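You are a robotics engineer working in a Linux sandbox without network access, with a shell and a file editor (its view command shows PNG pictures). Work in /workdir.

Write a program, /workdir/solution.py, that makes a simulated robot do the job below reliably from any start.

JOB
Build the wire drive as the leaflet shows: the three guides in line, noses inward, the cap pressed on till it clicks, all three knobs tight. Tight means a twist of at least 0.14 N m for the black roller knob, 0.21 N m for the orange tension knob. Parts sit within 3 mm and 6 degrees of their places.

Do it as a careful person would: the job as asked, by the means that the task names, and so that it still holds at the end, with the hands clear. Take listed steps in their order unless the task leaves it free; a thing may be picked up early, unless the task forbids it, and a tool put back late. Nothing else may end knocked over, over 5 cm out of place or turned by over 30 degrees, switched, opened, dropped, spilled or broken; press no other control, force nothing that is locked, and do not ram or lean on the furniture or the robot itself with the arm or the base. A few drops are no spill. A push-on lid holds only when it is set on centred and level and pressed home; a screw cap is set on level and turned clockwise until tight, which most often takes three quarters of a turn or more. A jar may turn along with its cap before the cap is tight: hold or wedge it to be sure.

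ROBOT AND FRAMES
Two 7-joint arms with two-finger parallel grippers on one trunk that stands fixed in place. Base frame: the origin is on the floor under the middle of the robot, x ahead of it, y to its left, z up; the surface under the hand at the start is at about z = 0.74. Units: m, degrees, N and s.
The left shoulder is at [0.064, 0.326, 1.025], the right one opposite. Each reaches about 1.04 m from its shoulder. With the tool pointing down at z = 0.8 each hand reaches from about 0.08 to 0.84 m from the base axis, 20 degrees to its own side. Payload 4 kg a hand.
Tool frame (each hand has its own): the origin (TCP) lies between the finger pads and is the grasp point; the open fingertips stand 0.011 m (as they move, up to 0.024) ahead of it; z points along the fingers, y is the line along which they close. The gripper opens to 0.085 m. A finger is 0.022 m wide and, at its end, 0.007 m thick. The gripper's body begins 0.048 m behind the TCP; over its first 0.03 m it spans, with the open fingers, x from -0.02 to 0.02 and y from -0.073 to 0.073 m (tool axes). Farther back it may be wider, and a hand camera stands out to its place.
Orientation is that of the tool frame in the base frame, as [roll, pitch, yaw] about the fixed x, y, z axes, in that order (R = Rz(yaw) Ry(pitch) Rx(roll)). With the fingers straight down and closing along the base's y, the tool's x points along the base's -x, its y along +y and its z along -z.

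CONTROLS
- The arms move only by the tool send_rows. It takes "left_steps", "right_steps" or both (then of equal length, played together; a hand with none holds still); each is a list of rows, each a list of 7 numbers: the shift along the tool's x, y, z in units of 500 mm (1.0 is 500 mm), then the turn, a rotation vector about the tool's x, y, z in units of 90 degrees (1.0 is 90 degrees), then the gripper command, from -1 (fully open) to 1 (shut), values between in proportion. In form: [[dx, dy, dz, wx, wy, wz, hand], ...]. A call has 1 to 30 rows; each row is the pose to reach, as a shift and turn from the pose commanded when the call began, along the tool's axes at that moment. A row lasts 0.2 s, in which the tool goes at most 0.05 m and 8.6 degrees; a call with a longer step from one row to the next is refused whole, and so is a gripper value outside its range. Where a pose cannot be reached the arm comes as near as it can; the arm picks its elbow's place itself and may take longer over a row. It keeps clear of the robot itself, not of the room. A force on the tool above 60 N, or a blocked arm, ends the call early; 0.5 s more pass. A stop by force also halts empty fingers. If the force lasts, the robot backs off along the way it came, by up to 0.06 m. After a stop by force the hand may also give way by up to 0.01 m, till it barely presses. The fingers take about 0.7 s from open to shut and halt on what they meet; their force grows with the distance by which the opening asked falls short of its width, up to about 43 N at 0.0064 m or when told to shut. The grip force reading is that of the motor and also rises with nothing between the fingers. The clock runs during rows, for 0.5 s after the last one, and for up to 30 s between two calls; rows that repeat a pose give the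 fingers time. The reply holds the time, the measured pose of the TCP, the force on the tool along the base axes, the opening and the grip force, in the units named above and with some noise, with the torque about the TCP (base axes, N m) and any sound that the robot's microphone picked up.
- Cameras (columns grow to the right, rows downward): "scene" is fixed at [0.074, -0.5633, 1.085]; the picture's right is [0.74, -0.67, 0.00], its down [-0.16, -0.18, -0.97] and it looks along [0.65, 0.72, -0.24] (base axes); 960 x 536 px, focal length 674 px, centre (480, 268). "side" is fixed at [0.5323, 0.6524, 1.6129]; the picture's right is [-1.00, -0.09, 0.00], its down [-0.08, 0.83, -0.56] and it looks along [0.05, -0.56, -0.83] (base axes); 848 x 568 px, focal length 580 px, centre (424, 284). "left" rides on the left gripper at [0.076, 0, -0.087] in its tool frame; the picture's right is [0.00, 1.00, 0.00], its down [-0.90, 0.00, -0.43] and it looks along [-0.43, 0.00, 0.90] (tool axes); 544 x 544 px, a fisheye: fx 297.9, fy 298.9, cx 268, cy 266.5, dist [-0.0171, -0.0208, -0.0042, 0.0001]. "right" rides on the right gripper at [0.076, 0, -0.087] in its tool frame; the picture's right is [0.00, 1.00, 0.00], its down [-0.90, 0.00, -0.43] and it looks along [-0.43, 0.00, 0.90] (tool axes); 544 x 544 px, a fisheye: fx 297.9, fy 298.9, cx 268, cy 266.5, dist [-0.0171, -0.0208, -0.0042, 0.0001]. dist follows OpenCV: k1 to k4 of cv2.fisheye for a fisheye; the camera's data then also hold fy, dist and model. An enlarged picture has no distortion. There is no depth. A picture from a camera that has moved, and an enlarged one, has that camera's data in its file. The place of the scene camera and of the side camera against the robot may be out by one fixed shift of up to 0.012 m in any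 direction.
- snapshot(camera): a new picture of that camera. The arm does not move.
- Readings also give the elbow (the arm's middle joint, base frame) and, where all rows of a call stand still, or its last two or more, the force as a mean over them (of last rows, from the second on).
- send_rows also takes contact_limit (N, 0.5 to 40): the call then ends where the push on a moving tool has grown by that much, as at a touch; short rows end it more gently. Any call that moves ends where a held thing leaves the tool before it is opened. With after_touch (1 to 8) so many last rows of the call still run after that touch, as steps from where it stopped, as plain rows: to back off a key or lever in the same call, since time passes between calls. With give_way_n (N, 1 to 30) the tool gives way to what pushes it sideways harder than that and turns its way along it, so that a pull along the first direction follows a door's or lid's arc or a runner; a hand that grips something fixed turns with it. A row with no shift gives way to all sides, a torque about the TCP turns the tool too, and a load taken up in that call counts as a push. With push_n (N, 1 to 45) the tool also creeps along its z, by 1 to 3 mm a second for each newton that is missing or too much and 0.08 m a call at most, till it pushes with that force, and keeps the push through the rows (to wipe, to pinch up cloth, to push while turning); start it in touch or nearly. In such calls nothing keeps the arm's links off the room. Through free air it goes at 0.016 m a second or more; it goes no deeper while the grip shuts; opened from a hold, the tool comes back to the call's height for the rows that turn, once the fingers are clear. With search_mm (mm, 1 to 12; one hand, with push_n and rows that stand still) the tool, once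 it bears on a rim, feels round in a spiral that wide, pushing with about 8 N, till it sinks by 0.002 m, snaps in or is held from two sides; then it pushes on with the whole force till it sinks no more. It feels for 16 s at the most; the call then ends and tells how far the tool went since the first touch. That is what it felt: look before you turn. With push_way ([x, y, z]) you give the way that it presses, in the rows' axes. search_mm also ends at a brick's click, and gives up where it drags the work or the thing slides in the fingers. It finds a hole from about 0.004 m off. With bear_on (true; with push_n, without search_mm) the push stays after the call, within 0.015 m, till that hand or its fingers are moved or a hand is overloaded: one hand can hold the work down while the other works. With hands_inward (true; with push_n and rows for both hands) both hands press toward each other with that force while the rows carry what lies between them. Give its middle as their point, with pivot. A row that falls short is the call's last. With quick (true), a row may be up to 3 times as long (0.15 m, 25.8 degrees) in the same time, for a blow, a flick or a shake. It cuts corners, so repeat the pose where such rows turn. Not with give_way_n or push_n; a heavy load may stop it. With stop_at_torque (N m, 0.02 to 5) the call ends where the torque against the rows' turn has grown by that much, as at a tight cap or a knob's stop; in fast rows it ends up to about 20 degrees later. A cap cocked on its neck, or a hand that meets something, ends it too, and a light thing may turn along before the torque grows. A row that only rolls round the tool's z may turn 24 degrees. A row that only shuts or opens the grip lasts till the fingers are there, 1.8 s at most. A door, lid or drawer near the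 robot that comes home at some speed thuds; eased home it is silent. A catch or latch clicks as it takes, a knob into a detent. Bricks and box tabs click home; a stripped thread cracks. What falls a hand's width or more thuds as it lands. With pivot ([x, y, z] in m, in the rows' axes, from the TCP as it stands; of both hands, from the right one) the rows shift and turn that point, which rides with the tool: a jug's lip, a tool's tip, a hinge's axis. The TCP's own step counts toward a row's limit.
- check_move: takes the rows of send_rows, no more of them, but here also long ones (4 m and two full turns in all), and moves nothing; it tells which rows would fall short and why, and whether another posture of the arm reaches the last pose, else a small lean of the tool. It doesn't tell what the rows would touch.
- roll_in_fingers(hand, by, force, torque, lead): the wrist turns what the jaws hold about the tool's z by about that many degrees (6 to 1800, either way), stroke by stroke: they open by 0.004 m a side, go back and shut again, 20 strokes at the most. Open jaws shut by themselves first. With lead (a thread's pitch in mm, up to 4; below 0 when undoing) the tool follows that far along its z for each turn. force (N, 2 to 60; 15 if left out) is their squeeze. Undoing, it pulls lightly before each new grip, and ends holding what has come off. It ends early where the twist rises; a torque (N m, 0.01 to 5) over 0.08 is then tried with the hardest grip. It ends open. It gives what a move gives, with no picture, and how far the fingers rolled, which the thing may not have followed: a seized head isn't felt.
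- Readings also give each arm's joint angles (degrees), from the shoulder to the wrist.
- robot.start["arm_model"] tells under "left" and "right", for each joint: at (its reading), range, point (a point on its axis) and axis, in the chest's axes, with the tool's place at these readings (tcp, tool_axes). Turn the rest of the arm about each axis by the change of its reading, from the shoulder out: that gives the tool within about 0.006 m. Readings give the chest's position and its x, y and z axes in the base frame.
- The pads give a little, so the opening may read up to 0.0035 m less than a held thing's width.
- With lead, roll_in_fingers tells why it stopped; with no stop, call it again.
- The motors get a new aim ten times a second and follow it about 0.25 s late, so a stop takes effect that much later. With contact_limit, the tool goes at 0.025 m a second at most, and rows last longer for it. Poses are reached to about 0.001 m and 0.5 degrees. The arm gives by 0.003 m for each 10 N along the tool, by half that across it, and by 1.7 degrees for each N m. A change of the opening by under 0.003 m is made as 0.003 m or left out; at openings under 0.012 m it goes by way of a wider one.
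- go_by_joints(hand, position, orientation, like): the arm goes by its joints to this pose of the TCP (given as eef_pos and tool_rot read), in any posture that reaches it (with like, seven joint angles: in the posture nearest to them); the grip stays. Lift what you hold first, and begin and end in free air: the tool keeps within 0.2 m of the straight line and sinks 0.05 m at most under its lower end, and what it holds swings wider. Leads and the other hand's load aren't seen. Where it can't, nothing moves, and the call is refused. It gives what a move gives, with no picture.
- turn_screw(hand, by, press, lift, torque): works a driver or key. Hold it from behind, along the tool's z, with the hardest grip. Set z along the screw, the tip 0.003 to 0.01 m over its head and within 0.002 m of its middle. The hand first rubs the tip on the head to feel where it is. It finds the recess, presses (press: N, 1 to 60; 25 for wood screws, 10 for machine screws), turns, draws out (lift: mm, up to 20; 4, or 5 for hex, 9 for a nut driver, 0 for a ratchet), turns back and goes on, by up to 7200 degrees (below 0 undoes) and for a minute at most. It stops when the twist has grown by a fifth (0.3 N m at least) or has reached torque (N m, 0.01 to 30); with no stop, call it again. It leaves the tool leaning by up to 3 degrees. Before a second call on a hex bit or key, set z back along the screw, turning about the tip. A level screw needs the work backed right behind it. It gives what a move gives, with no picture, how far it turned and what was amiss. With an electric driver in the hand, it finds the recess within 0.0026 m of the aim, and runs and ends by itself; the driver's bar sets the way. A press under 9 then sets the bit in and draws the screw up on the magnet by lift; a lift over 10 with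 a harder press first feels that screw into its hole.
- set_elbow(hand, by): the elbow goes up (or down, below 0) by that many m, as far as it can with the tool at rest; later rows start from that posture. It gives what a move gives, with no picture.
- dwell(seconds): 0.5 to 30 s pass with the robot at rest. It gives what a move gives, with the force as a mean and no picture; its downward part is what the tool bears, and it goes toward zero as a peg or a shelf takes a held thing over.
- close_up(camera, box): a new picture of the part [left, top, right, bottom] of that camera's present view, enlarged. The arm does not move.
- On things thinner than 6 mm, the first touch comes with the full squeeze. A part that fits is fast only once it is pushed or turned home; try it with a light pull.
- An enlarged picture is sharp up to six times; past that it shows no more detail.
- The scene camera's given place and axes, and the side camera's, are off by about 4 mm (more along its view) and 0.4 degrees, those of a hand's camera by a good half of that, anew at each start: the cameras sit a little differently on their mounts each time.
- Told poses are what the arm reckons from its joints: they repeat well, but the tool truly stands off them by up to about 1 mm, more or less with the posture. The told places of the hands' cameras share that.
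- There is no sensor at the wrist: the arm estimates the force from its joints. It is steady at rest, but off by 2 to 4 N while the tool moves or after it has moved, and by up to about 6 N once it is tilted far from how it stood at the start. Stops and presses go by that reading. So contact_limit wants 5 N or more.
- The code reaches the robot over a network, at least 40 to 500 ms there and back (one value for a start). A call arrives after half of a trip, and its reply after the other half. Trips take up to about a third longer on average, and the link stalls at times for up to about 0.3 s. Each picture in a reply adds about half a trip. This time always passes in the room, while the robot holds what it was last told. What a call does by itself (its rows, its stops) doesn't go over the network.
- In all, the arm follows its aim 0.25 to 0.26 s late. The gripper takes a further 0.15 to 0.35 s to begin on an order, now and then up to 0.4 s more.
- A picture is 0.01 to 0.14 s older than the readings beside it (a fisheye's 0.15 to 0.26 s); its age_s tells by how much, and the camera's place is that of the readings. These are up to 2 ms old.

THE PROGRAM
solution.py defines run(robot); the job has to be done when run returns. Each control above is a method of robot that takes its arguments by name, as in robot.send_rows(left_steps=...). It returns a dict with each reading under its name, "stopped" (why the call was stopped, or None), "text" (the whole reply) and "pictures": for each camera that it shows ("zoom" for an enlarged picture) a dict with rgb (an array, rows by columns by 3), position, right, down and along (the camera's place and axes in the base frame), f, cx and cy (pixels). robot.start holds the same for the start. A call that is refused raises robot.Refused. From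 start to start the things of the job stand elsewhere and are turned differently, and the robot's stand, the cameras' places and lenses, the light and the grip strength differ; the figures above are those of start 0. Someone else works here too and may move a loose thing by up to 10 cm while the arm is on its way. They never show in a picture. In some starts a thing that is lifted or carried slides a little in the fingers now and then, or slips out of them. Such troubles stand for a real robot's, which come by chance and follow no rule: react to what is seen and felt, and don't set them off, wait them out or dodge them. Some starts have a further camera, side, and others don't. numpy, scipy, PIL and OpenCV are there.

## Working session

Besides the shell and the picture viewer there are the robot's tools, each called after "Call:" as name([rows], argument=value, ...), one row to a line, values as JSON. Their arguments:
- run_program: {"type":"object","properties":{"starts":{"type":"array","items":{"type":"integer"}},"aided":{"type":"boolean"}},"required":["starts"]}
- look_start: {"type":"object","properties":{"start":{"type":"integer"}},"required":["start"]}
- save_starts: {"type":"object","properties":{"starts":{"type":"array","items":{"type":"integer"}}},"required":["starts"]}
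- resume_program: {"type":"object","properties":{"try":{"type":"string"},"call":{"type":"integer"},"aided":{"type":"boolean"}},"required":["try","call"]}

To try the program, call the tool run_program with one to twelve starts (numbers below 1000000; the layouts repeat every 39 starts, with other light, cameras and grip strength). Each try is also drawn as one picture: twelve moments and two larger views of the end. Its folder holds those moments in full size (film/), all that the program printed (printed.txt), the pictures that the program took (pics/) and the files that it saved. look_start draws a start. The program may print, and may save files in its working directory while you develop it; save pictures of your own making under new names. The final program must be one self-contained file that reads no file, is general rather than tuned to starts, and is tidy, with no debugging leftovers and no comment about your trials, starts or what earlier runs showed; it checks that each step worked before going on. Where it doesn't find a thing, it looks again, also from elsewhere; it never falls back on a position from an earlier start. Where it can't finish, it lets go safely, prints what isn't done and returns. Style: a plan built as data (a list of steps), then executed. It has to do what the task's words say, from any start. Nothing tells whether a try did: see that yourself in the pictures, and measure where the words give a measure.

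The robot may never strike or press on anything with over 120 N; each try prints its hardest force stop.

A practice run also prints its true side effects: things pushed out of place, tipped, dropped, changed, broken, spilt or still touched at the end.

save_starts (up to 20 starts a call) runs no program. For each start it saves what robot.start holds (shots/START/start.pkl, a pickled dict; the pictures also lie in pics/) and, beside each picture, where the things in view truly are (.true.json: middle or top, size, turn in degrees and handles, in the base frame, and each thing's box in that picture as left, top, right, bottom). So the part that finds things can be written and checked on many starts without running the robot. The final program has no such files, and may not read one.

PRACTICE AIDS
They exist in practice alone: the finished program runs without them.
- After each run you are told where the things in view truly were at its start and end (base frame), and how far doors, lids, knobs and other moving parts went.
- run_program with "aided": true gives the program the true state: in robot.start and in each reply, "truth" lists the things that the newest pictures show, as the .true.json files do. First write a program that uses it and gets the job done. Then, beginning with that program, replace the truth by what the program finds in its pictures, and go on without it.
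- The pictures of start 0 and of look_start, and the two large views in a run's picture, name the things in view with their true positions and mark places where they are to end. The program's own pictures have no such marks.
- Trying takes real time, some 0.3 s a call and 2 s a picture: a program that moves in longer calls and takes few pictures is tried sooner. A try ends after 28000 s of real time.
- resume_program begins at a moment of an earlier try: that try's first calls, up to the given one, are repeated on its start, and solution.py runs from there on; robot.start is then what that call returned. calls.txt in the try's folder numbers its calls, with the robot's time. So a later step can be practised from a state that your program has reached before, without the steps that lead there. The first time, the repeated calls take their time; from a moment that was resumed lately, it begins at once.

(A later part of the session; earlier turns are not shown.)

Call:
run_program(starts=[234,273,274,278,281,283,285,286,287,289,290,291], aided=true)

```text
start 234: the program ran to its end; ended at 1530 s after 764 calls; force stops 0; side effects: none; picture: runs/031_start234/film.png
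truly, at the start (base frame, m): wire drive base middle [0.666, -0.014, 0.798], turned -94.0 degrees; brass pinion middle [0.51, 0.032, 0.745], turned -146.0 degrees; white centre guide middle [0.775, 0.318, 0.755], turned 168.0 degrees; black drive gear middle [0.541, 0.387, 0.751], turned 64.0 degrees; grooved feed roller middle [0.693, 0.195, 0.746], turned -167.0 degrees; geared pressure roller middle [0.526, -0.102, 0.751], turned 46.0 degrees; black drive gear middle [0.795, 0.183, 0.751], turned 169.0 degrees; grooved feed roller middle [0.893, 0.296, 0.746], turned 134.0 degrees; geared pressure roller middle [0.84, -0.114, 0.751], turned -112.0 degrees; blue inlet guide middle [0.501, 0.085, 0.756], turned 29.0 degrees; brass outlet guide middle [0.452, 0.14, 0.756], turned 155.0 degrees; red pressure bridge middle [0.603, 0.158, 0.75], turned 50.0 degrees; yellow shaft cap middle [0.728, 0.335, 0.748], turned -28.0 degrees; black roller knob middle [0.558, 0.271, 0.751], turned 37.0 degrees; black roller knob middle [0.695, 0.464, 0.751], turned 161.0 degrees; orange tension knob middle [0.522, -0.233, 0.757], turned -10.0 degrees
truly, at the end (base frame, m): wire drive base middle [0.668, -0.014, 0.798], turned -94.0 degrees; brass pinion middle [0.63, -0.011, 0.823], turned -146.0 degrees; white centre guide middle [0.665, -0.013, 0.833], turned 88.0 degrees; black drive gear middle [0.648, 0.018, 0.829], turned 31.0 degrees; grooved feed roller middle [0.648, 0.018, 0.834], turned -151.0 degrees; geared pressure roller middle [0.688, 0.015, 0.829], turned 87.0 degrees; black drive gear middle [0.643, -0.042, 0.829], turned 122.0 degrees; grooved feed roller middle [0.643, -0.042, 0.834], turned -84.0 degrees; geared pressure roller middle [0.683, -0.045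, 0.829], turned -140.0 degrees; blue inlet guide middle [0.67, 0.049, 0.834], turned -94.0 degrees; brass outlet guide middle [0.661, -0.075, 0.834], turned 86.0 degrees; red pressure bridge middle [0.702, -0.016, 0.85], turned -94.0 degrees; yellow shaft cap middle [0.629, -0.011, 0.837], turned -63.0 degrees; black roller knob middle [0.647, 0.018, 0.852], turned -5.0 degrees; black roller knob middle [0.643, -0.042, 0.852], turned -95.0 degrees; orange tension knob middle [0.717, -0.017, 0.868], turned -178.0 degrees
[284] seat the grooved feed roller: it is not where it was
[764] The wire drive is built.
real 1245 cpu 144 MB 202

start 273: the program ran to its end; ended at 1564 s after 733 calls; force stops 0; side effects: none; picture: runs/031_start273/film.png
truly, at the start (base frame, m): wire drive base middle [0.666, -0.014, 0.798], turned -94.0 degrees; brass pinion middle [0.51, 0.032, 0.745], turned -146.0 degrees; white centre guide middle [0.775, 0.318, 0.755], turned 168.0 degrees; black drive gear middle [0.541, 0.387, 0.751], turned 64.0 degrees; grooved feed roller middle [0.693, 0.194, 0.746], turned -167.0 degrees; geared pressure roller middle [0.526, -0.102, 0.751], turned 46.0 degrees; black drive gear middle [0.795, 0.182, 0.751], turned 169.0 degrees; grooved feed roller middle [0.893, 0.295, 0.746], turned 134.0 degrees; geared pressure roller middle [0.84, -0.114, 0.751], turned -112.0 degrees; blue inlet guide middle [0.501, 0.085, 0.756], turned 28.0 degrees; brass outlet guide middle [0.452, 0.139, 0.756], turned 155.0 degrees; red pressure bridge middle [0.603, 0.158, 0.75], turned 50.0 degrees; yellow shaft cap middle [0.728, 0.335, 0.748], turned -28.0 degrees; black roller knob middle [0.558, 0.271, 0.751], turned 37.0 degrees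; black roller knob middle [0.695, 0.464, 0.751], turned 161.0 degrees; orange tension knob middle [0.521, -0.233, 0.757], turned -10.0 degrees
truly, at the end (base frame, m): wire drive base middle [0.667, -0.014, 0.798], turned -94.0 degrees; brass pinion middle [0.629, -0.012, 0.823], turned -146.0 degrees; white centre guide middle [0.665, -0.014, 0.833], turned 87.0 degrees; black drive gear middle [0.647, 0.017, 0.829], turned 32.0 degrees; grooved feed roller middle [0.647, 0.017, 0.834], turned 159.0 degrees; geared pressure roller middle [0.687, 0.014, 0.829], turned 77.0 degrees; black drive gear middle [0.642, -0.043, 0.829], turned 131.0 degrees; grooved feed roller middle [0.643, -0.042, 0.834], turned 30.0 degrees; geared pressure roller middle [0.683, -0.046, 0.829], turned -130.0 degrees; blue inlet guide middle [0.67, 0.048, 0.834], turned -94.0 degrees; brass outlet guide middle [0.66, -0.076, 0.834], turned 85.0 degrees; red pressure bridge middle [0.701, -0.017, 0.851], turned -95.0 degrees; yellow shaft cap middle [0.629, -0.011, 0.837], turned -62.0 degrees; black roller knob middle [0.642, -0.042, 0.852], turned 175.0 degrees; black roller knob middle [0.647, 0.017, 0.852], turned -49.0 degrees; orange tension knob middle [0.717, -0.018, 0.866], turned 71.0 degrees
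[733] The wire drive is built.
real 1225 cpu 87 MB 189

start 274: the program ran to its end; ended at 1605 s after 678 calls; force stops 0; side effects: none; picture: runs/031_start274/film.png
truly, at the start (base frame, m): wire drive base middle [0.59, 0.067, 0.798], turned -9.0 degrees; brass pinion middle [0.434, -0.009, 0.745], turned -13.0 degrees; white centre guide middle [0.51, 0.21, 0.755], turned -89.0 degrees; black drive gear middle [0.458, 0.211, 0.751], turned 54.0 degrees; grooved feed roller middle [0.659, 0.434, 0.746], turned 111.0 degrees; geared pressure roller middle [0.627, -0.06, 0.751], turned 49.0 degrees; black drive gear middle [0.8, 0.476, 0.751], turned -143.0 degrees; grooved feed roller middle [0.482, 0.408, 0.746], turned 145.0 degrees; geared pressure roller middle [0.648, -0.2, 0.751], turned -164.0 degrees; blue inlet guide middle [0.484, -0.089, 0.756], turned 118.0 degrees; brass outlet guide middle [0.533, -0.077, 0.756], turned 122.0 degrees; red pressure bridge middle [0.553, -0.183, 0.75], turned -126.0 degrees; yellow shaft cap middle [0.621, 0.569, 0.748], turned 2.0 degrees; black roller knob middle [0.607, 0.256, 0.751], turned -173.0 degrees; black roller knob middle [0.571, 0.185, 0.751], turned -81.0 degrees; orange tension knob middle [0.424, -0.115, 0.757], turned 6.0 degrees
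truly, at the end (base frame, m): wire drive base middle [0.59, 0.068, 0.798], turned -9.0 degrees; brass pinion middle [0.584, 0.03, 0.823], turned -35.0 degrees; white centre guide middle [0.59, 0.065, 0.833], turned 169.0 degrees; black drive gear middle [0.557, 0.051, 0.829], turned 45.0 degrees; grooved feed roller middle [0.557, 0.051, 0.834], turned 92.0 degrees; geared pressure roller middle [0.622, 0.08, 0.829], turned 27.0 degrees; black drive gear middle [0.616, 0.041, 0.829], turned -180.0 degrees; grooved feed roller middle [0.617, 0.04, 0.834], turned 66.0 degrees; geared pressure roller middle [0.564, 0.09, 0.829], turned -144.0 degrees; blue inlet guide middle [0.528, 0.076, 0.834], turned -10.0 degrees; brass outlet guide middle [0.651, 0.055, 0.834], turned 171.0 degrees; red pressure bridge middle [0.595, 0.101, 0.851], turned -9.0 degrees; yellow shaft cap middle [0.584, 0.029, 0.837], turned -47.0 degrees; black roller knob middle [0.557, 0.05, 0.852], turned -100.0 degrees; black roller knob middle [0.616, 0.041, 0.852], turned -97.0 degrees; orange tension knob middle [0.598, 0.116, 0.866], turned 78.0 degrees
[109] seat the brass pinion: it is not where it was
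[453] seat the geared pressure roller: the left hand was stopped in row 4 (left hand): the held thing left the tool; the commanded pose is now the measured one
[678] The wire drive is built.
real 1177 cpu 121 MB 196

start 278: the program ran to its end; ended at 1461 s after 643 calls; force stops 0; side effects: none; picture: runs/031_start278/film.png
truly, at the start (base frame, m): wire drive base middle [0.598, 0.136, 0.798], turned 93.0 degrees; brass pinion middle [0.548, 0.453, 0.745], turned 173.0 degrees; white centre guide middle [0.597, 0.541, 0.755], turned 143.0 degrees; black drive gear middle [0.471, 0.151, 0.751], turned 126.0 degrees; grooved feed roller middle [0.433, 0.428, 0.746], turned 13.0 degrees; geared pressure roller middle [0.376, -0.165, 0.751], turned -171.0 degrees; black drive gear middle [0.502, 0.371, 0.751], turned -88.0 degrees; grooved feed roller middle [0.606, 0.34, 0.746], turned -175.0 degrees; geared pressure roller middle [0.544, -0.027, 0.751], turned 68.0 degrees; blue inlet guide middle [0.442, 0.043, 0.756], turned -17.0 degrees; brass outlet guide middle [0.4, 0.158, 0.756], turned 121.0 degrees; red pressure bridge middle [0.553, -0.14, 0.75], turned -6.0 degrees; yellow shaft cap middle [0.454, 0.301, 0.748], turned 120.0 degrees; black roller knob middle [0.723, 0.337, 0.751], turned 48.0 degrees; black roller knob middle [0.707, 0.173, 0.751], turned 138.0 degrees; orange tension knob middle [0.403, -0.063, 0.757], turned -163.0 degrees
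truly, at the end (base frame, m): wire drive base middle [0.598, 0.136, 0.798], turned 93.0 degrees; brass pinion middle [0.636, 0.138, 0.823], turned 144.0 degrees; white centre guide middle [0.6, 0.136, 0.833], turned 92.0 degrees; black drive gear middle [0.618, 0.167, 0.829], turned -177.0 degrees; grooved feed roller middle [0.618, 0.167, 0.834], turned -64.0 degrees; geared pressure roller middle [0.579, 0.165, 0.829], turned -150.0 degrees; black drive gear middle [0.622, 0.107, 0.829], turned -114.0 degrees; grooved feed roller middle [0.622, 0.107, 0.834], turned -162.0 degrees; geared pressure roller middle [0.582, 0.105, 0.829], turned 165.0 degrees; blue inlet guide middle [0.604, 0.073, 0.834], turned 94.0 degrees; brass outlet guide middle [0.597, 0.198, 0.834], turned -87.0 degrees; red pressure bridge middle [0.564, 0.134, 0.851], turned 93.0 degrees; yellow shaft cap middle [0.636, 0.138, 0.836], turned 104.0 degrees; black roller knob middle [0.622, 0.107, 0.852], turned 49.0 degrees; black roller knob middle [0.619, 0.167, 0.852], turned 4.0 degrees; orange tension knob middle [0.548, 0.133, 0.866], turned -176.0 degrees
[643] The wire drive is built.
real 1072 cpu 93 MB 191

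start 281: the program ran to its end; ended at 1602 s after 683 calls; force stops 0; side effects: none; picture: runs/031_start281/film.png
truly, at the start (base frame, m): wire drive base middle [0.566, 0.041, 0.798], turned 158.0 degrees; brass pinion middle [0.483, 0.388, 0.745], turned -148.0 degrees; white centre guide middle [0.438, 0.293, 0.755], turned -1.0 degrees; black drive gear middle [0.734, 0.149, 0.751], turned -164.0 degrees; grooved feed roller middle [0.634, 0.469, 0.746], turned -117.0 degrees; geared pressure roller middle [0.509, -0.102, 0.751], turned -68.0 degrees; black drive gear middle [0.714, 0.366, 0.751], turned -52.0 degrees; grooved feed roller middle [0.648, 0.218, 0.746], turned 34.0 degrees; geared pressure roller middle [0.573, -0.205, 0.751], turned 86.0 degrees; blue inlet guide middle [0.514, -0.32, 0.756], turned -45.0 degrees; brass outlet guide middle [0.714, -0.203, 0.756], turned 83.0 degrees; red pressure bridge middle [0.726, 0.066, 0.75], turned -87.0 degrees; yellow shaft cap middle [0.819, 0.422, 0.748], turned 8.0 degrees; black roller knob middle [0.491, 0.439, 0.751], turned -96.0 degrees; black roller knob middle [0.841, 0.32, 0.751], turned -37.0 degrees; orange tension knob middle [0.717, -0.073, 0.757], turned 48.0 degrees
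truly, at the end (base frame, m): wire drive base middle [0.566, 0.04, 0.798], turned 158.0 degrees; brass pinion middle [0.581, 0.076, 0.823], turned -150.0 degrees; white centre guide middle [0.567, 0.042, 0.833], turned -23.0 degrees; black drive gear middle [0.547, 0.073, 0.829], turned -157.0 degrees; grooved feed roller middle [0.547, 0.073, 0.834], turned 161.0 degrees; geared pressure roller middle [0.587, 0.013, 0.829], turned -58.0 degrees; black drive gear middle [0.602, 0.05, 0.829], turned -85.0 degrees; grooved feed roller middle [0.602, 0.05, 0.834], turned 42.0 degrees; geared pressure roller middle [0.532, 0.035, 0.829], turned 41.0 degrees; blue inlet guide middle [0.625, 0.019, 0.834], turned 158.0 degrees; brass outlet guide middle [0.509, 0.066, 0.834], turned -22.0 degrees; red pressure bridge middle [0.554, 0.009, 0.851], turned 158.0 degrees; yellow shaft cap middle [0.58, 0.076, 0.837], turned -24.0 degrees; black roller knob middle [0.602, 0.05, 0.852], turned -60.0 degrees; black roller knob middle [0.547, 0.072, 0.852], turned -110.0 degrees; orange tension knob middle [0.547, -0.006, 0.866], turned 32.0 degrees
[534] seat the brass outlet guide: it is not where it was
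[683] The wire drive is built.
real 1195 cpu 140 MB 200

start 283: the program ran to its end; ended at 1300 s after 620 calls; force stops 0; side effects: none; picture: runs/031_start283/film.png
truly, at the start (base frame, m): wire drive base middle [0.55, 0.089, 0.798], turned 171.0 degrees; brass pinion middle [0.766, 0.174, 0.745], turned -79.0 degrees; white centre guide middle [0.614, 0.472, 0.755], turned -31.0 degrees; black drive gear middle [0.529, 0.342, 0.751], turned -22.0 degrees; grooved feed roller middle [0.54, 0.478, 0.746], turned 158.0 degrees; geared pressure roller middle [0.728, -0.158, 0.751], turned -136.0 degrees; black drive gear middle [0.641, 0.397, 0.751], turned 90.0 degrees; grooved feed roller middle [0.488, 0.233, 0.746], turned -64.0 degrees; geared pressure roller middle [0.755, -0.311, 0.751], turned 92.0 degrees; blue inlet guide middle [0.528, -0.047, 0.756], turned 94.0 degrees; brass outlet guide middle [0.534, -0.119, 0.756], turned 134.0 degrees; red pressure bridge middle [0.558, -0.26, 0.75], turned 31.0 degrees; yellow shaft cap middle [0.609, 0.233, 0.748], turned -145.0 degrees; black roller knob middle [0.684, 0.476, 0.751], turned 128.0 degrees; black roller knob middle [0.726, 0.343, 0.751], turned -53.0 degrees; orange tension knob middle [0.601, -0.074, 0.757], turned -114.0 degrees
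truly, at the end (base frame, m): wire drive base middle [0.55, 0.089, 0.798], turned 171.0 degrees; brass pinion middle [0.556, 0.127, 0.823], turned -99.0 degrees; black drive gear middle [0.584, 0.107, 0.829], turned -44.0 degrees; grooved feed roller middle [0.584, 0.106, 0.834], turned 139.0 degrees; geared pressure roller middle [0.518, 0.077, 0.829], turned 27.0 degrees; black drive gear middle [0.524, 0.116, 0.829], turned 54.0 degrees; grooved feed roller middle [0.525, 0.116, 0.834], turned -143.0 degrees; geared pressure roller middle [0.578, 0.067, 0.829], turned 99.0 degrees; blue inlet guide middle [0.613, 0.082, 0.834], turned 171.0 degrees; brass outlet guide middle [0.489, 0.101, 0.834], turned -8.0 degrees; red pressure bridge middle [0.546, 0.056, 0.851], turned 171.0 degrees; yellow shaft cap middle [0.556, 0.127, 0.836], turned -154.0 degrees; black roller knob middle [0.583, 0.107, 0.852], turned 175.0 degrees; black roller knob middle [0.524, 0.116, 0.852], turned 36.0 degrees; orange tension knob middle [0.543, 0.04, 0.866], turned -132.0 degrees
[620] The wire drive is built.
real 1081 cpu 106 MB 188

start 285: the program ran to its end; ended at 1368 s after 619 calls; force stops 0; side effects: none; picture: runs/031_start285/film.png
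truly, at the start (base frame, m): wire drive base middle [0.426, -0.069, 0.798], turned -11.0 degrees; brass pinion middle [0.473, 0.372, 0.745], turned -24.0 degrees; white centre guide middle [0.334, 0.355, 0.755], turned 54.0 degrees; black drive gear middle [0.442, 0.134, 0.751], turned 41.0 degrees; grooved feed roller middle [0.339, 0.116, 0.746], turned 132.0 degrees; geared pressure roller middle [0.52, -0.224, 0.751], turned 149.0 degrees; black drive gear middle [0.619, 0.173, 0.751], turned 26.0 degrees; grooved feed roller middle [0.763, 0.278, 0.746], turned 29.0 degrees; geared pressure roller middle [0.625, -0.138, 0.751], turned 80.0 degrees; blue inlet guide middle [0.336, -0.25, 0.756], turned -147.0 degrees; brass outlet guide middle [0.648, -0.269, 0.756], turned 0.0 degrees; red pressure bridge middle [0.647, -0.012, 0.75], turned 92.0 degrees; yellow shaft cap middle [0.607, 0.265, 0.748], turned -85.0 degrees; black roller knob middle [0.529, 0.227, 0.751], turned -168.0 degrees; black roller knob middle [0.447, 0.073, 0.751], turned 56.0 degrees; orange tension knob middle [0.626, -0.332, 0.757], turned -141.0 degrees
truly, at the end (base frame, m): wire drive base middle [0.427, -0.07, 0.798], turned -11.0 degrees; brass pinion middle [0.419, -0.108, 0.823], turned -63.0 degrees; white centre guide middle [0.426, -0.072, 0.833], turned -13.0 degrees; black drive gear middle [0.452, -0.098, 0.829], turned 25.0 degrees; grooved feed roller middle [0.451, -0.098, 0.834], turned 71.0 degrees; geared pressure roller middle [0.401, -0.047, 0.829], turned -101.0 degrees; black drive gear middle [0.393, -0.086, 0.829], turned 7.0 degrees; grooved feed roller middle [0.393, -0.086, 0.834], turned 19.0 degrees; geared pressure roller middle [0.46, -0.059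, 0.829], turned 79.0 degrees; blue inlet guide middle [0.364, -0.06, 0.834], turned -10.0 degrees; brass outlet guide middle [0.487, -0.084, 0.834], turned 169.0 degrees; red pressure bridge middle [0.433, -0.036, 0.851], turned -11.0 degrees; yellow shaft cap middle [0.419, -0.108, 0.837], turned -126.0 degrees; black roller knob middle [0.452, -0.098, 0.852], turned -145.0 degrees; black roller knob middle [0.393, -0.086, 0.852], turned -102.0 degrees; orange tension knob middle [0.436, -0.021, 0.866], turned 1.0 degrees
[619] The wire drive is built.
real 1046 cpu 92 MB 192

start 286: the program ran to its end; ended at 2000 s after 963 calls; force stops 0; side effects: none; picture: runs/031_start286/film.png
truly, at the start (base frame, m): wire drive base middle [0.677, -0.164, 0.798], turned 85.0 degrees; brass pinion middle [0.664, 0.327, 0.745], turned 161.0 degrees; white centre guide middle [0.628, -0.031, 0.755], turned -140.0 degrees; black drive gear middle [0.633, 0.495, 0.751], turned 67.0 degrees; grooved feed roller middle [0.782, 0.189, 0.746], turned 139.0 degrees; geared pressure roller middle [0.788, -0.16, 0.751], turned 90.0 degrees; black drive gear middle [0.741, 0.42, 0.751], turned 110.0 degrees; grooved feed roller middle [0.713, 0.12, 0.746], turned 80.0 degrees; geared pressure roller middle [0.608, -0.388, 0.751], turned -114.0 degrees; blue inlet guide middle [0.71, 0.015, 0.756], turned -162.0 degrees; brass outlet guide middle [0.494, 0.159, 0.756], turned -28.0 degrees; red pressure bridge middle [0.509, 0.024, 0.75], turned 140.0 degrees; yellow shaft cap middle [0.679, 0.394, 0.748], turned -141.0 degrees; black roller knob middle [0.538, 0.108, 0.751], turned 25.0 degrees; black roller knob middle [0.731, 0.271, 0.751], turned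 88.0 degrees; orange tension knob middle [0.518, -0.081, 0.757], turned 97.0 degrees
truly, at the end (base frame, m): wire drive base middle [0.618, -0.135, 0.798], turned 63.0 degrees; brass pinion middle [0.653, -0.152, 0.823], turned -158.0 degrees; white centre guide middle [0.62, -0.136, 0.833], turned -120.0 degrees; black drive gear middle [0.625, -0.172, 0.829], turned 45.0 degrees; grooved feed roller middle [0.652, -0.118, 0.834], turned -80.0 degrees; geared pressure roller middle [0.616, -0.1, 0.829], turned 63.0 degrees; black drive gear middle [0.652, -0.118, 0.829], turned 18.0 degrees; grooved feed roller middle [0.625, -0.172, 0.834], turned -56.0 degrees; geared pressure roller middle [0.589, -0.154, 0.829], turned -109.0 degrees; blue inlet guide middle [0.592, -0.191, 0.834], turned 62.0 degrees; brass outlet guide middle [0.649, -0.08, 0.834], turned -117.0 degrees; red pressure bridge middle [0.588, -0.119, 0.851], turned 63.0 degrees; yellow shaft cap middle [0.652, -0.152, 0.836], turned 121.0 degrees; black roller knob middle [0.624, -0.172, 0.852], turned -177.0 degrees; black roller knob middle [0.652, -0.118, 0.852], turned 142.0 degrees; orange tension knob middle [0.574, -0.112, 0.866], turned -176.0 degrees
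[768] seat the orange tension knob: it does not go on
[817] seat the orange tension knob: it does not go on
[819] seat the orange tension knob: the right hand was stopped in row 1 (right hand): the arm was blocked; the commanded pose is now the measured one
[821] seat the orange tension knob: the right hand was stopped in row 1 (right hand): the arm was blocked; the commanded pose is now the measured one
[824] seat the orange tension knob: the right hand does not get to its pose
[865] seat the orange tension knob: the base is not where it was
[963] The wire drive is built.
real 1412 cpu 162 MB 195

start 287: the program ran to its end; ended at 1679 s after 659 calls; force stops 0; side effects: none; picture: runs/031_start287/film.png
truly, at the start (base frame, m): wire drive base middle [0.572, 0.1, 0.798], turned -90.0 degrees; brass pinion middle [0.35, 0.115, 0.745], turned 69.0 degrees; white centre guide middle [0.663, 0.43, 0.755], turned -29.0 degrees; black drive gear middle [0.459, 0.192, 0.751], turned -34.0 degrees; grooved feed roller middle [0.491, 0.316, 0.746], turned -32.0 degrees; geared pressure roller middle [0.546, -0.069, 0.751], turned -170.0 degrees; black drive gear middle [0.424, 0.534, 0.751], turned 16.0 degrees; grooved feed roller middle [0.727, 0.034, 0.746], turned 149.0 degrees; geared pressure roller middle [0.435, 0.001, 0.751], turned -70.0 degrees; blue inlet guide middle [0.473, -0.175, 0.756], turned 139.0 degrees; brass outlet guide middle [0.454, -0.345, 0.756], turned -122.0 degrees; red pressure bridge middle [0.674, -0.056, 0.75], turned -98.0 degrees; yellow shaft cap middle [0.437, 0.123, 0.748], turned 84.0 degrees; black roller knob middle [0.461, 0.381, 0.751], turned -81.0 degrees; black roller knob middle [0.699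, 0.14, 0.751], turned 73.0 degrees; orange tension knob middle [0.598, -0.23, 0.757], turned 124.0 degrees
truly, at the end (base frame, m): wire drive base middle [0.573, 0.1, 0.798], turned -90.0 degrees; brass pinion middle [0.534, 0.1, 0.823], turned 25.0 degrees; white centre guide middle [0.57, 0.1, 0.833], turned -88.0 degrees; black drive gear middle [0.55, 0.13, 0.829], turned -99.0 degrees; grooved feed roller middle [0.55, 0.13, 0.834], turned -31.0 degrees; geared pressure roller middle [0.59, 0.13, 0.829], turned -90.0 degrees; black drive gear middle [0.55, 0.07, 0.829], turned 18.0 degrees; grooved feed roller middle [0.55, 0.071, 0.834], turned 88.0 degrees; geared pressure roller middle [0.591, 0.07, 0.829], turned -63.0 degrees; blue inlet guide middle [0.57, 0.163, 0.834], turned -90.0 degrees; brass outlet guide middle [0.57, 0.019, 0.834], turned -90.0 degrees; red pressure bridge middle [0.607, 0.1, 0.851], turned -90.0 degrees; yellow shaft cap middle [0.534, 0.1, 0.836], turned 83.0 degrees; black roller knob middle [0.55, 0.07, 0.852], turned 5.0 degrees; black roller knob middle [0.55, 0.13, 0.852], turned 137.0 degrees; orange tension knob middle [0.622, 0.1, 0.866], turned 36.0 degrees
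[229] seat the black drive gear: it is not where it was
[659] The wire drive is built.
real 1161 cpu 110 MB 190

start 289: the program ran to its end; ended at 1410 s after 672 calls; force stops 0; side effects: none; picture: runs/031_start289/film.png
truly, at the start (base frame, m): wire drive base middle [0.551, 0.127, 0.798], turned 120.0 degrees; brass pinion middle [0.446, 0.586, 0.745], turned 100.0 degrees; white centre guide middle [0.422, 0.367, 0.755], turned -10.0 degrees; black drive gear middle [0.433, 0.449, 0.751], turned -152.0 degrees; grooved feed roller middle [0.77, 0.253, 0.746], turned -152.0 degrees; geared pressure roller middle [0.379, -0.074, 0.751], turned 166.0 degrees; black drive gear middle [0.528, 0.409, 0.751], turned -43.0 degrees; grooved feed roller middle [0.694, 0.56, 0.746], turned -142.0 degrees; geared pressure roller middle [0.571, -0.259, 0.751], turned 121.0 degrees; blue inlet guide middle [0.506, -0.059, 0.756], turned -45.0 degrees; brass outlet guide middle [0.383, 0.158, 0.756], turned 28.0 degrees; red pressure bridge middle [0.441, -0.323, 0.75], turned 95.0 degrees; yellow shaft cap middle [0.414, 0.01, 0.748], turned -47.0 degrees; black roller knob middle [0.611, 0.348, 0.751], turned 20.0 degrees; black roller knob middle [0.482, 0.327, 0.751], turned 177.0 degrees; orange tension knob middle [0.37, -0.183, 0.757], turned -18.0 degrees
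truly, at the end (base frame, m): wire drive base middle [0.551, 0.126, 0.798], turned 120.0 degrees; brass pinion middle [0.584, 0.145, 0.823], turned 29.0 degrees; white centre guide middle [0.553, 0.127, 0.833], turned -59.0 degrees; black drive gear middle [0.555, 0.163, 0.829], turned 174.0 degrees; grooved feed roller middle [0.555, 0.163, 0.834], turned -132.0 degrees; geared pressure roller middle [0.521, 0.144, 0.829], turned 155.0 degrees; black drive gear middle [0.585, 0.112, 0.829], turned -78.0 degrees; grooved feed roller middle [0.584, 0.112, 0.834], turned -162.0 degrees; geared pressure roller middle [0.551, 0.092, 0.829], turned 75.0 degrees; blue inlet guide middle [0.584, 0.073, 0.834], turned 119.0 degrees; brass outlet guide middle [0.522, 0.182, 0.834], turned -61.0 degrees; red pressure bridge middle [0.521, 0.11, 0.851], turned 120.0 degrees; yellow shaft cap middle [0.585, 0.146, 0.837], turned -27.0 degrees; black roller knob middle [0.585, 0.112, 0.852], turned 120.0 degrees; black roller knob middle [0.555, 0.164, 0.852], turned -59.0 degrees; orange tension knob middle [0.508, 0.102, 0.866], turned 28.0 degrees
[672] The wire drive is built.
real 1239 cpu 162 MB 190

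start 290: the program ran to its end; ended at 1447 s after 637 calls; force stops 0; side effects: none; picture: runs/031_start290/film.png
truly, at the start (base frame, m): wire drive base middle [0.665, 0.033, 0.798], turned -179.0 degrees; brass pinion middle [0.434, -0.056, 0.745], turned -1.0 degrees; white centre guide middle [0.847, 0.299, 0.755], turned 50.0 degrees; black drive gear middle [0.588, 0.552, 0.751], turned 123.0 degrees; grooved feed roller middle [0.529, 0.407, 0.746], turned 83.0 degrees; geared pressure roller middle [0.676, -0.114, 0.751], turned 104.0 degrees; black drive gear middle [0.455, 0.426, 0.751], turned 105.0 degrees; grooved feed roller middle [0.724, 0.369, 0.746], turned 165.0 degrees; geared pressure roller middle [0.705, -0.266, 0.751], turned 60.0 degrees; blue inlet guide middle [0.639, 0.173, 0.756], turned -33.0 degrees; brass outlet guide middle [0.454, 0.007, 0.756], turned 104.0 degrees; red pressure bridge middle [0.548, -0.159, 0.75], turned -17.0 degrees; yellow shaft cap middle [0.609, 0.417, 0.748], turned -108.0 degrees; black roller knob middle [0.5, 0.194, 0.751], turned 148.0 degrees; black roller knob middle [0.693, 0.208, 0.751], turned 21.0 degrees; orange tension knob middle [0.486, -0.045, 0.757], turned 95.0 degrees
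truly, at the end (base frame, m): wire drive base middle [0.665, 0.033, 0.798], turned -180.0 degrees; brass pinion middle [0.664, 0.071, 0.823], turned 26.0 degrees; white centre guide middle [0.665, 0.035, 0.833], turned 0.0 degrees; black drive gear middle [0.694, 0.055, 0.829], turned 91.0 degrees; grooved feed roller middle [0.694, 0.055, 0.834], turned 73.0 degrees; geared pressure roller middle [0.695, 0.016, 0.829], turned 81.0 degrees; black drive gear middle [0.634, 0.055, 0.829], turned 72.0 degrees; grooved feed roller middle [0.635, 0.055, 0.834], turned 95.0 degrees; geared pressure roller middle [0.635, 0.015, 0.829], turned 46.0 degrees; blue inlet guide middle [0.727, 0.036, 0.834], turned -179.0 degrees; brass outlet guide middle [0.602, 0.035, 0.834], turned 0.0 degrees; red pressure bridge middle [0.664, -0.002, 0.851], turned -180.0 degrees; yellow shaft cap middle [0.664, 0.071, 0.837], turned -137.0 degrees; black roller knob middle [0.695, 0.055, 0.852], turned -133.0 degrees; black roller knob middle [0.635, 0.055, 0.852], turned 135.0 degrees; orange tension knob middle [0.665, -0.017, 0.866], turned -162.0 degrees
[637] The wire drive is built.
real 1043 cpu 87 MB 189

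start 291: the program ran to its end; ended at 1431 s after 692 calls; force stops 0; side effects: none; picture: runs/031_start291/film.png
truly, at the start (base frame, m): wire drive base middle [0.588, 0.05, 0.798], turned -152.0 degrees; brass pinion middle [0.516, 0.484, 0.745], turned 119.0 degrees; white centre guide middle [0.59, 0.415, 0.755], turned 4.0 degrees; black drive gear middle [0.595, 0.521, 0.751], turned 39.0 degrees; grooved feed roller middle [0.643, 0.328, 0.746], turned -50.0 degrees; geared pressure roller middle [0.434, 0.145, 0.751], turned -91.0 degrees; black drive gear middle [0.779, 0.078, 0.751], turned -3.0 degrees; grooved feed roller middle [0.565, 0.311, 0.746], turned -76.0 degrees; geared pressure roller middle [0.546, -0.13, 0.751], turned 122.0 degrees; blue inlet guide middle [0.778, -0.278, 0.756], turned -173.0 degrees; brass outlet guide middle [0.682, -0.171, 0.756], turned 1.0 degrees; red pressure bridge middle [0.763, -0.143, 0.75], turned 104.0 degrees; yellow shaft cap middle [0.632, 0.191, 0.748], turned 25.0 degrees; black roller knob middle [0.565, 0.374, 0.751], turned -18.0 degrees; black roller knob middle [0.536, 0.43, 0.751], turned 103.0 degrees; orange tension knob middle [0.468, -0.122, 0.757], turned -95.0 degrees
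truly, at the end (base frame, m): wire drive base middle [0.588, 0.05, 0.798], turned -152.0 degrees; brass pinion middle [0.57, 0.084, 0.823], turned 80.0 degrees; white centre guide middle [0.586, 0.051, 0.833], turned 31.0 degrees; black drive gear middle [0.603, 0.084, 0.829], turned -16.0 degrees; grooved feed roller middle [0.55, 0.055, 0.834], turned -113.0 degrees; geared pressure roller middle [0.569, 0.02, 0.829], turned -124.0 degrees; black drive gear middle [0.55, 0.055, 0.829], turned 37.0 degrees; grooved feed roller middle [0.603, 0.085, 0.834], turned -78.0 degrees; geared pressure roller middle [0.623, 0.049, 0.829], turned 142.0 degrees; blue inlet guide middle [0.642, 0.082, 0.834], turned -151.0 degrees; brass outlet guide middle [0.531, 0.022, 0.834], turned 28.0 degrees; red pressure bridge middle [0.604, 0.02, 0.851], turned -152.0 degrees; yellow shaft cap middle [0.57, 0.083, 0.837], turned 14.0 degrees; black roller knob middle [0.603, 0.084, 0.852], turned -15.0 degrees; black roller knob middle [0.551, 0.055, 0.852], turned -149.0 degrees; orange tension knob middle [0.611, 0.006, 0.866], turned -98.0 degrees
[202] seat the black drive gear: the left hand was stopped in row 5 (left hand): the held thing left the tool; the commanded pose is now the measured one
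[269] seat the black drive gear: it has slid in the fingers
[692] The wire drive is built.
real 1195 cpu 136 MB 198
```

```bash
cd /workdir && grep -n "outlet" runs/031_start287/log.txt | cut -c1-260; awk '/TAKE brass outlet/,/TAKE red/' runs/031_start287/log.txt | cut -c1-220
```

```text
6:[9 16s]   identify [437.82 122.48] 488.0 [ 0.17 -0.79] NEW yellow shaft cap [('ow shaft cap', 0.9, 116), ('outlet guide', 0.35, 187)] 
14:[19 45s]   identify [667.91 -51.52] 3532.0 [ 0.82 -0.07] NEW red pressure bridge [('ssure bridge', 0.88, 540), ('outlet guide', 0.4, 176)] 
26:[41 95s]   identify [ 592.7  -240.62] 1332.0 [ 0.64 -0.31] NEW orange tension knob [('tension knob', 0.92, 116), ('outlet guide', 0.38, 182)] 
29:[51 123s]   identify [ 462.65 -333.68] 272.0 [ 0.03 -0.86] NEW brass outlet guide [('outlet guide', 0.64, 190), ('centre guide', 0.0, 0)] 
246:[518 1261s] TAKE brass outlet guide [ 453.53 -334.17] 1.39 right 0 Grip(heading=90, width=18, low=14, high=32, x=0.0, y=0.0, axial=False) rolls -119.86 -125.19
247:[524 1275s]   take brass outlet guide 0.69 150 [ 4.56 -3.4  -0.    0.    0.   -1.84] depth 0.03 v0524_take
250:[529 1283s]   take brass outlet guide 0.7 141 [ 0.34  0.4  -0.    0.    0.   -0.38] depth 3.41 v0529_take
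258:[545 1310s]   check_seat brass outlet guide 0.71 123 [-0.13 -0.11  0.    0.   -0.   -0.6 ] depth -1.51 v0545_check_seat
[518 1261s] TAKE brass outlet guide [ 453.53 -334.17] 1.39 right 0 Grip(heading=90, width=18, low=14, high=32, x=0.0, y=0.0, axial=False) rolls -119.86 -125.19
[524 1275s]   take brass outlet guide 0.69 150 [ 4.56 -3.4  -0.    0.    0.   -1.84] depth 0.03 v0524_take
[526 1280s]   move {'contact_limit': 8} [-0.19 -0.04  0.09  0.16  0.25 -0.01] [-0.2  0.1  2.3] 
[528 1283s]   grasped 18.0 18
[529 1283s]   take brass outlet guide 0.7 141 [ 0.34  0.4  -0.    0.    0.   -0.38] depth 3.41 v0529_take
[529 1283s]   gripped 18.0 40.6 [-0.43  0.21 -0.41 -0.22  0.14  0.38] ('true', array([ 9.04, -0.53, 21.73]), 0)
[534 1293s]   base sight_base 0.76 [-0.15 -0.25  0.   -0.    0.   -0.14] v0534_base
[535 1293s]   hold-fit [-0.06  0.05  0.19 -0.05 -0.18 -0.08] depth 3.4 0.67 18.0 v0535_hold ('true', array([ 8.54, -0.18, 22.72]), 0)
[535 1293s]   hold-fit [-0.05  0.04  0.38 -0.07  1.42  0.01] depth 3.29 0.66 18.0 v0535_hold ('true', array([ 8.54, -0.18, 22.72]), 0)
[541 1304s]   move {'contact_limit': 10} [-0.03 -0.3   2.19 -0.25  0.32 -0.26] [-1.7 -3.8  5.5] 
[542 1304s]   hold-fit [-0.07  0.01 -0.49  0.02 -0.93  0.15] depth 3.98 0.77 18.0 v0542_hold ('true', array([ 8.49, -0.26, 22.04]), 0)
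[542 1304s]   hold-fit [-0.07  0.05 -0.3  -0.09 -0.71  0.15] depth 3.81 0.77 18.0 v0542_hold ('true', array([ 8.49, -0.26, 22.04]), 0)
[545 1310s]   check_seat brass outlet guide 0.71 123 [-0.13 -0.11  0.    0.   -0.   -0.6 ] depth -1.51 v0545_check_seat
[549 1316s]   base sight_base 0.66 [-0.17 -0.55  0.    0.    0.   -0.04] v0549_base
[549 1316s] REACH white centre guide right 0 5.18
[550 1316s]   check_seat white centre guide 0.82 123 [ 0.16  0.12 -0.    0.    0.    1.93] depth 0.73 v0550_check_seat
[550 1316s] TAKE red pressure bridge [656.99 -53.66] 0.14 right 0 Grip(heading=90, width=10.5, low=10.5, high=19, x=0.0, y=0.0, axial=False) rolls -123.0 -129.3
```

```bash
cd /workdir && awk '/TAKE orange/,0' runs/031_start234/log.txt | cut -c1-260
```

```text
[653 1226s] TAKE orange tension knob [ 524.02 -237.05] 16.18 right 10 Grip(heading=18, width=28.5, low=18, high=34, x=0.0, y=0.0, axial=False) rolls -111.21 -12.96
[656 1231s]   take orange tension knob 0.87 99 [-2.46  5.09  0.    0.    0.    0.09] depth -3.79 v0656_take
[658 1234s]   move {'contact_limit': 8} [ 0.27 -0.32 -0.62  0.33 -0.15  0.  ] [ 1.7  1.6 -0.7] 
[664 1240s]   grasped 28.4 28.5
[665 1240s]   take orange tension knob 0.81 105 [-0.4  -0.97 -0.    0.    0.    0.27] depth 0.89 v0665_take
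[665 1240s]   gripped 28.4 42.0 [ 0.11  0.68 -0.14  0.46 -0.19 -0.27] ('true', array([-1.15,  0.07, 25.98]), 0)
[669 1246s]   base sight_base 0.81 [ 0.68 -0.14 -0.    0.    0.   -0.16] v0669_base
[670 1246s]   hold-fit [ 0.01 -0.03 -0.18  0.05 -0.2  -0.06] depth 0.74 0.72 28.4 v0670_hold ('true', array([-2.13,  0.71, 25.42]), 1)
[670 1246s]   hold-fit [-0.    0.05 -0.16 -0.07 -0.19 -0.12] depth 0.71 0.72 28.4 v0670_hold ('true', array([-2.13,  0.71, 25.42]), 1)
[677 1253s]   move {'contact_limit': 10} [ 0.4  -0.09  3.72 -0.18 -0.34 -0.03] [-1.4  1.6  2.1] 
[678 1253s]   hold-fit [ 0.01 -0.03 -0.23  0.11 -0.27 -0.28] depth 1.15 0.68 28.4 v0678_hold ('true', array([-2.85,  1.4 , 25.99]), 0)
[678 1253s]   hold-fit [-0.01  0.06 -0.19 -0.02 -0.25 -0.39] depth 1.08 0.68 28.4 v0678_hold ('true', array([-2.85,  1.4 , 25.99]), 0)
[678 1253s]   leeway [-55, 80]
[682 1263s]   base sight_base 0.69 [-0.52 -0.71 -0.   -0.    0.    0.1 ] v0682_base
[683 1263s]   check_seat orange tension knob 0.75 101 [ -0.38   0.83   0.    -0.     0.   -18.35] depth -1.75 v0683_check_seat
[688 1269s]   base sight_base 0.84 [ 0.84  0.59 -0.   -0.    0.   -0.08] v0688_base
[688 1269s] REACH orange tension knob right 10 16.12
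[690 1272s]   move {'contact_limit': 8} [ 0.01  0.17  0.58 -0.22 -0.07  0.03] [-0.3  2.1 -3.2] 
[690 1272s]   leeway [-55, 80]
[694 1289s]   stroke 80.0 -55.0 
[694 1289s]   leeway [-55, 80]
[698 1305s]   stroke 80.0 -55.0 
[698 1305s]   leeway [-55, 80]
[702 1321s]   stroke 80.0 -55.0 
[702 1321s]   leeway [-55, 80]
[706 1337s]   stroke 80.0 -55.0 
[706 1337s]   leeway [-55, 80]
[710 1352s]   stroke 80.0 -55.0 
[710 1352s]   leeway [-55, 80]
[714 1368s]   stroke 80.0 -55.0 
[714 1368s]   leeway [-55, 80]
[718 1384s]   stroke 80.0 -55.0 
[718 1384s]   leeway [-55, 80]
[722 1399s]   stroke 80.0 -55.0 
[722 1399s]   leeway [-55, 80]
[726 1414s]   stroke 80.0 -55.0 
[726 1414s]   leeway [-55, 80]
[730 1430s]   stroke 80.0 -55.0 
[730 1430s]   leeway [-55, 80]
[734 1447s]   stroke 80.0 -55.0 
[734 1447s]   leeway [-55, 80]
[738 1463s]   stroke 80.0 -55.0 
[738 1463s]   leeway [-55, 80]
[742 1478s]   stroke 80.0 -55.0 
[742 1478s]   leeway [-55, 80]
[746 1494s]   stroke 80.0 -55.0 
[746 1494s]   leeway [-55, 80]
[750 1510s]   stroke 80.0 -55.0 
[751 1510s]   sight_knob orange tension knob 0.76 104 [-0.08  0.71  0.    0.    0.   -9.69] depth -2.26 v0751_sight_knob
[751 1510s]   knob [ 0.68  0.09  2.04  0.    0.   -9.66]
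[751 1510s]   leeway [-55, 80]
[754 1516s]   call send_rows heard None stopped in row 4 (right hand): the torque grew by the amount asked; the commanded pose is now the measured one {} [721.4 -16.4 893.1] [ 27.8  59.7   1.9  37.7   3.3  72.1 -26.5] [ 3.3  3.4 -1.1]
[755 1518s]   stroke -9.66 -36.66 stopped in row 4 (ri
[756 1518s]   sight_knob orange tension knob 0.73 107 [ -0.12   0.13   0.    -0.     0.   -11.48] depth -2.68 v0756_sight_knob
[756 1518s]   knob [  1.09   0.19   2.34  -0.     0.   -11.54]
[756 1518s]   holds_fast True
[757 1519s] FREE HAND [718.9 -15.9 923.8] 36.7 None
[758 1520s] FREE HAND [719.  -16.  923.5] 42.8 None
[764 1530s] PRINT The wire drive is built.
```

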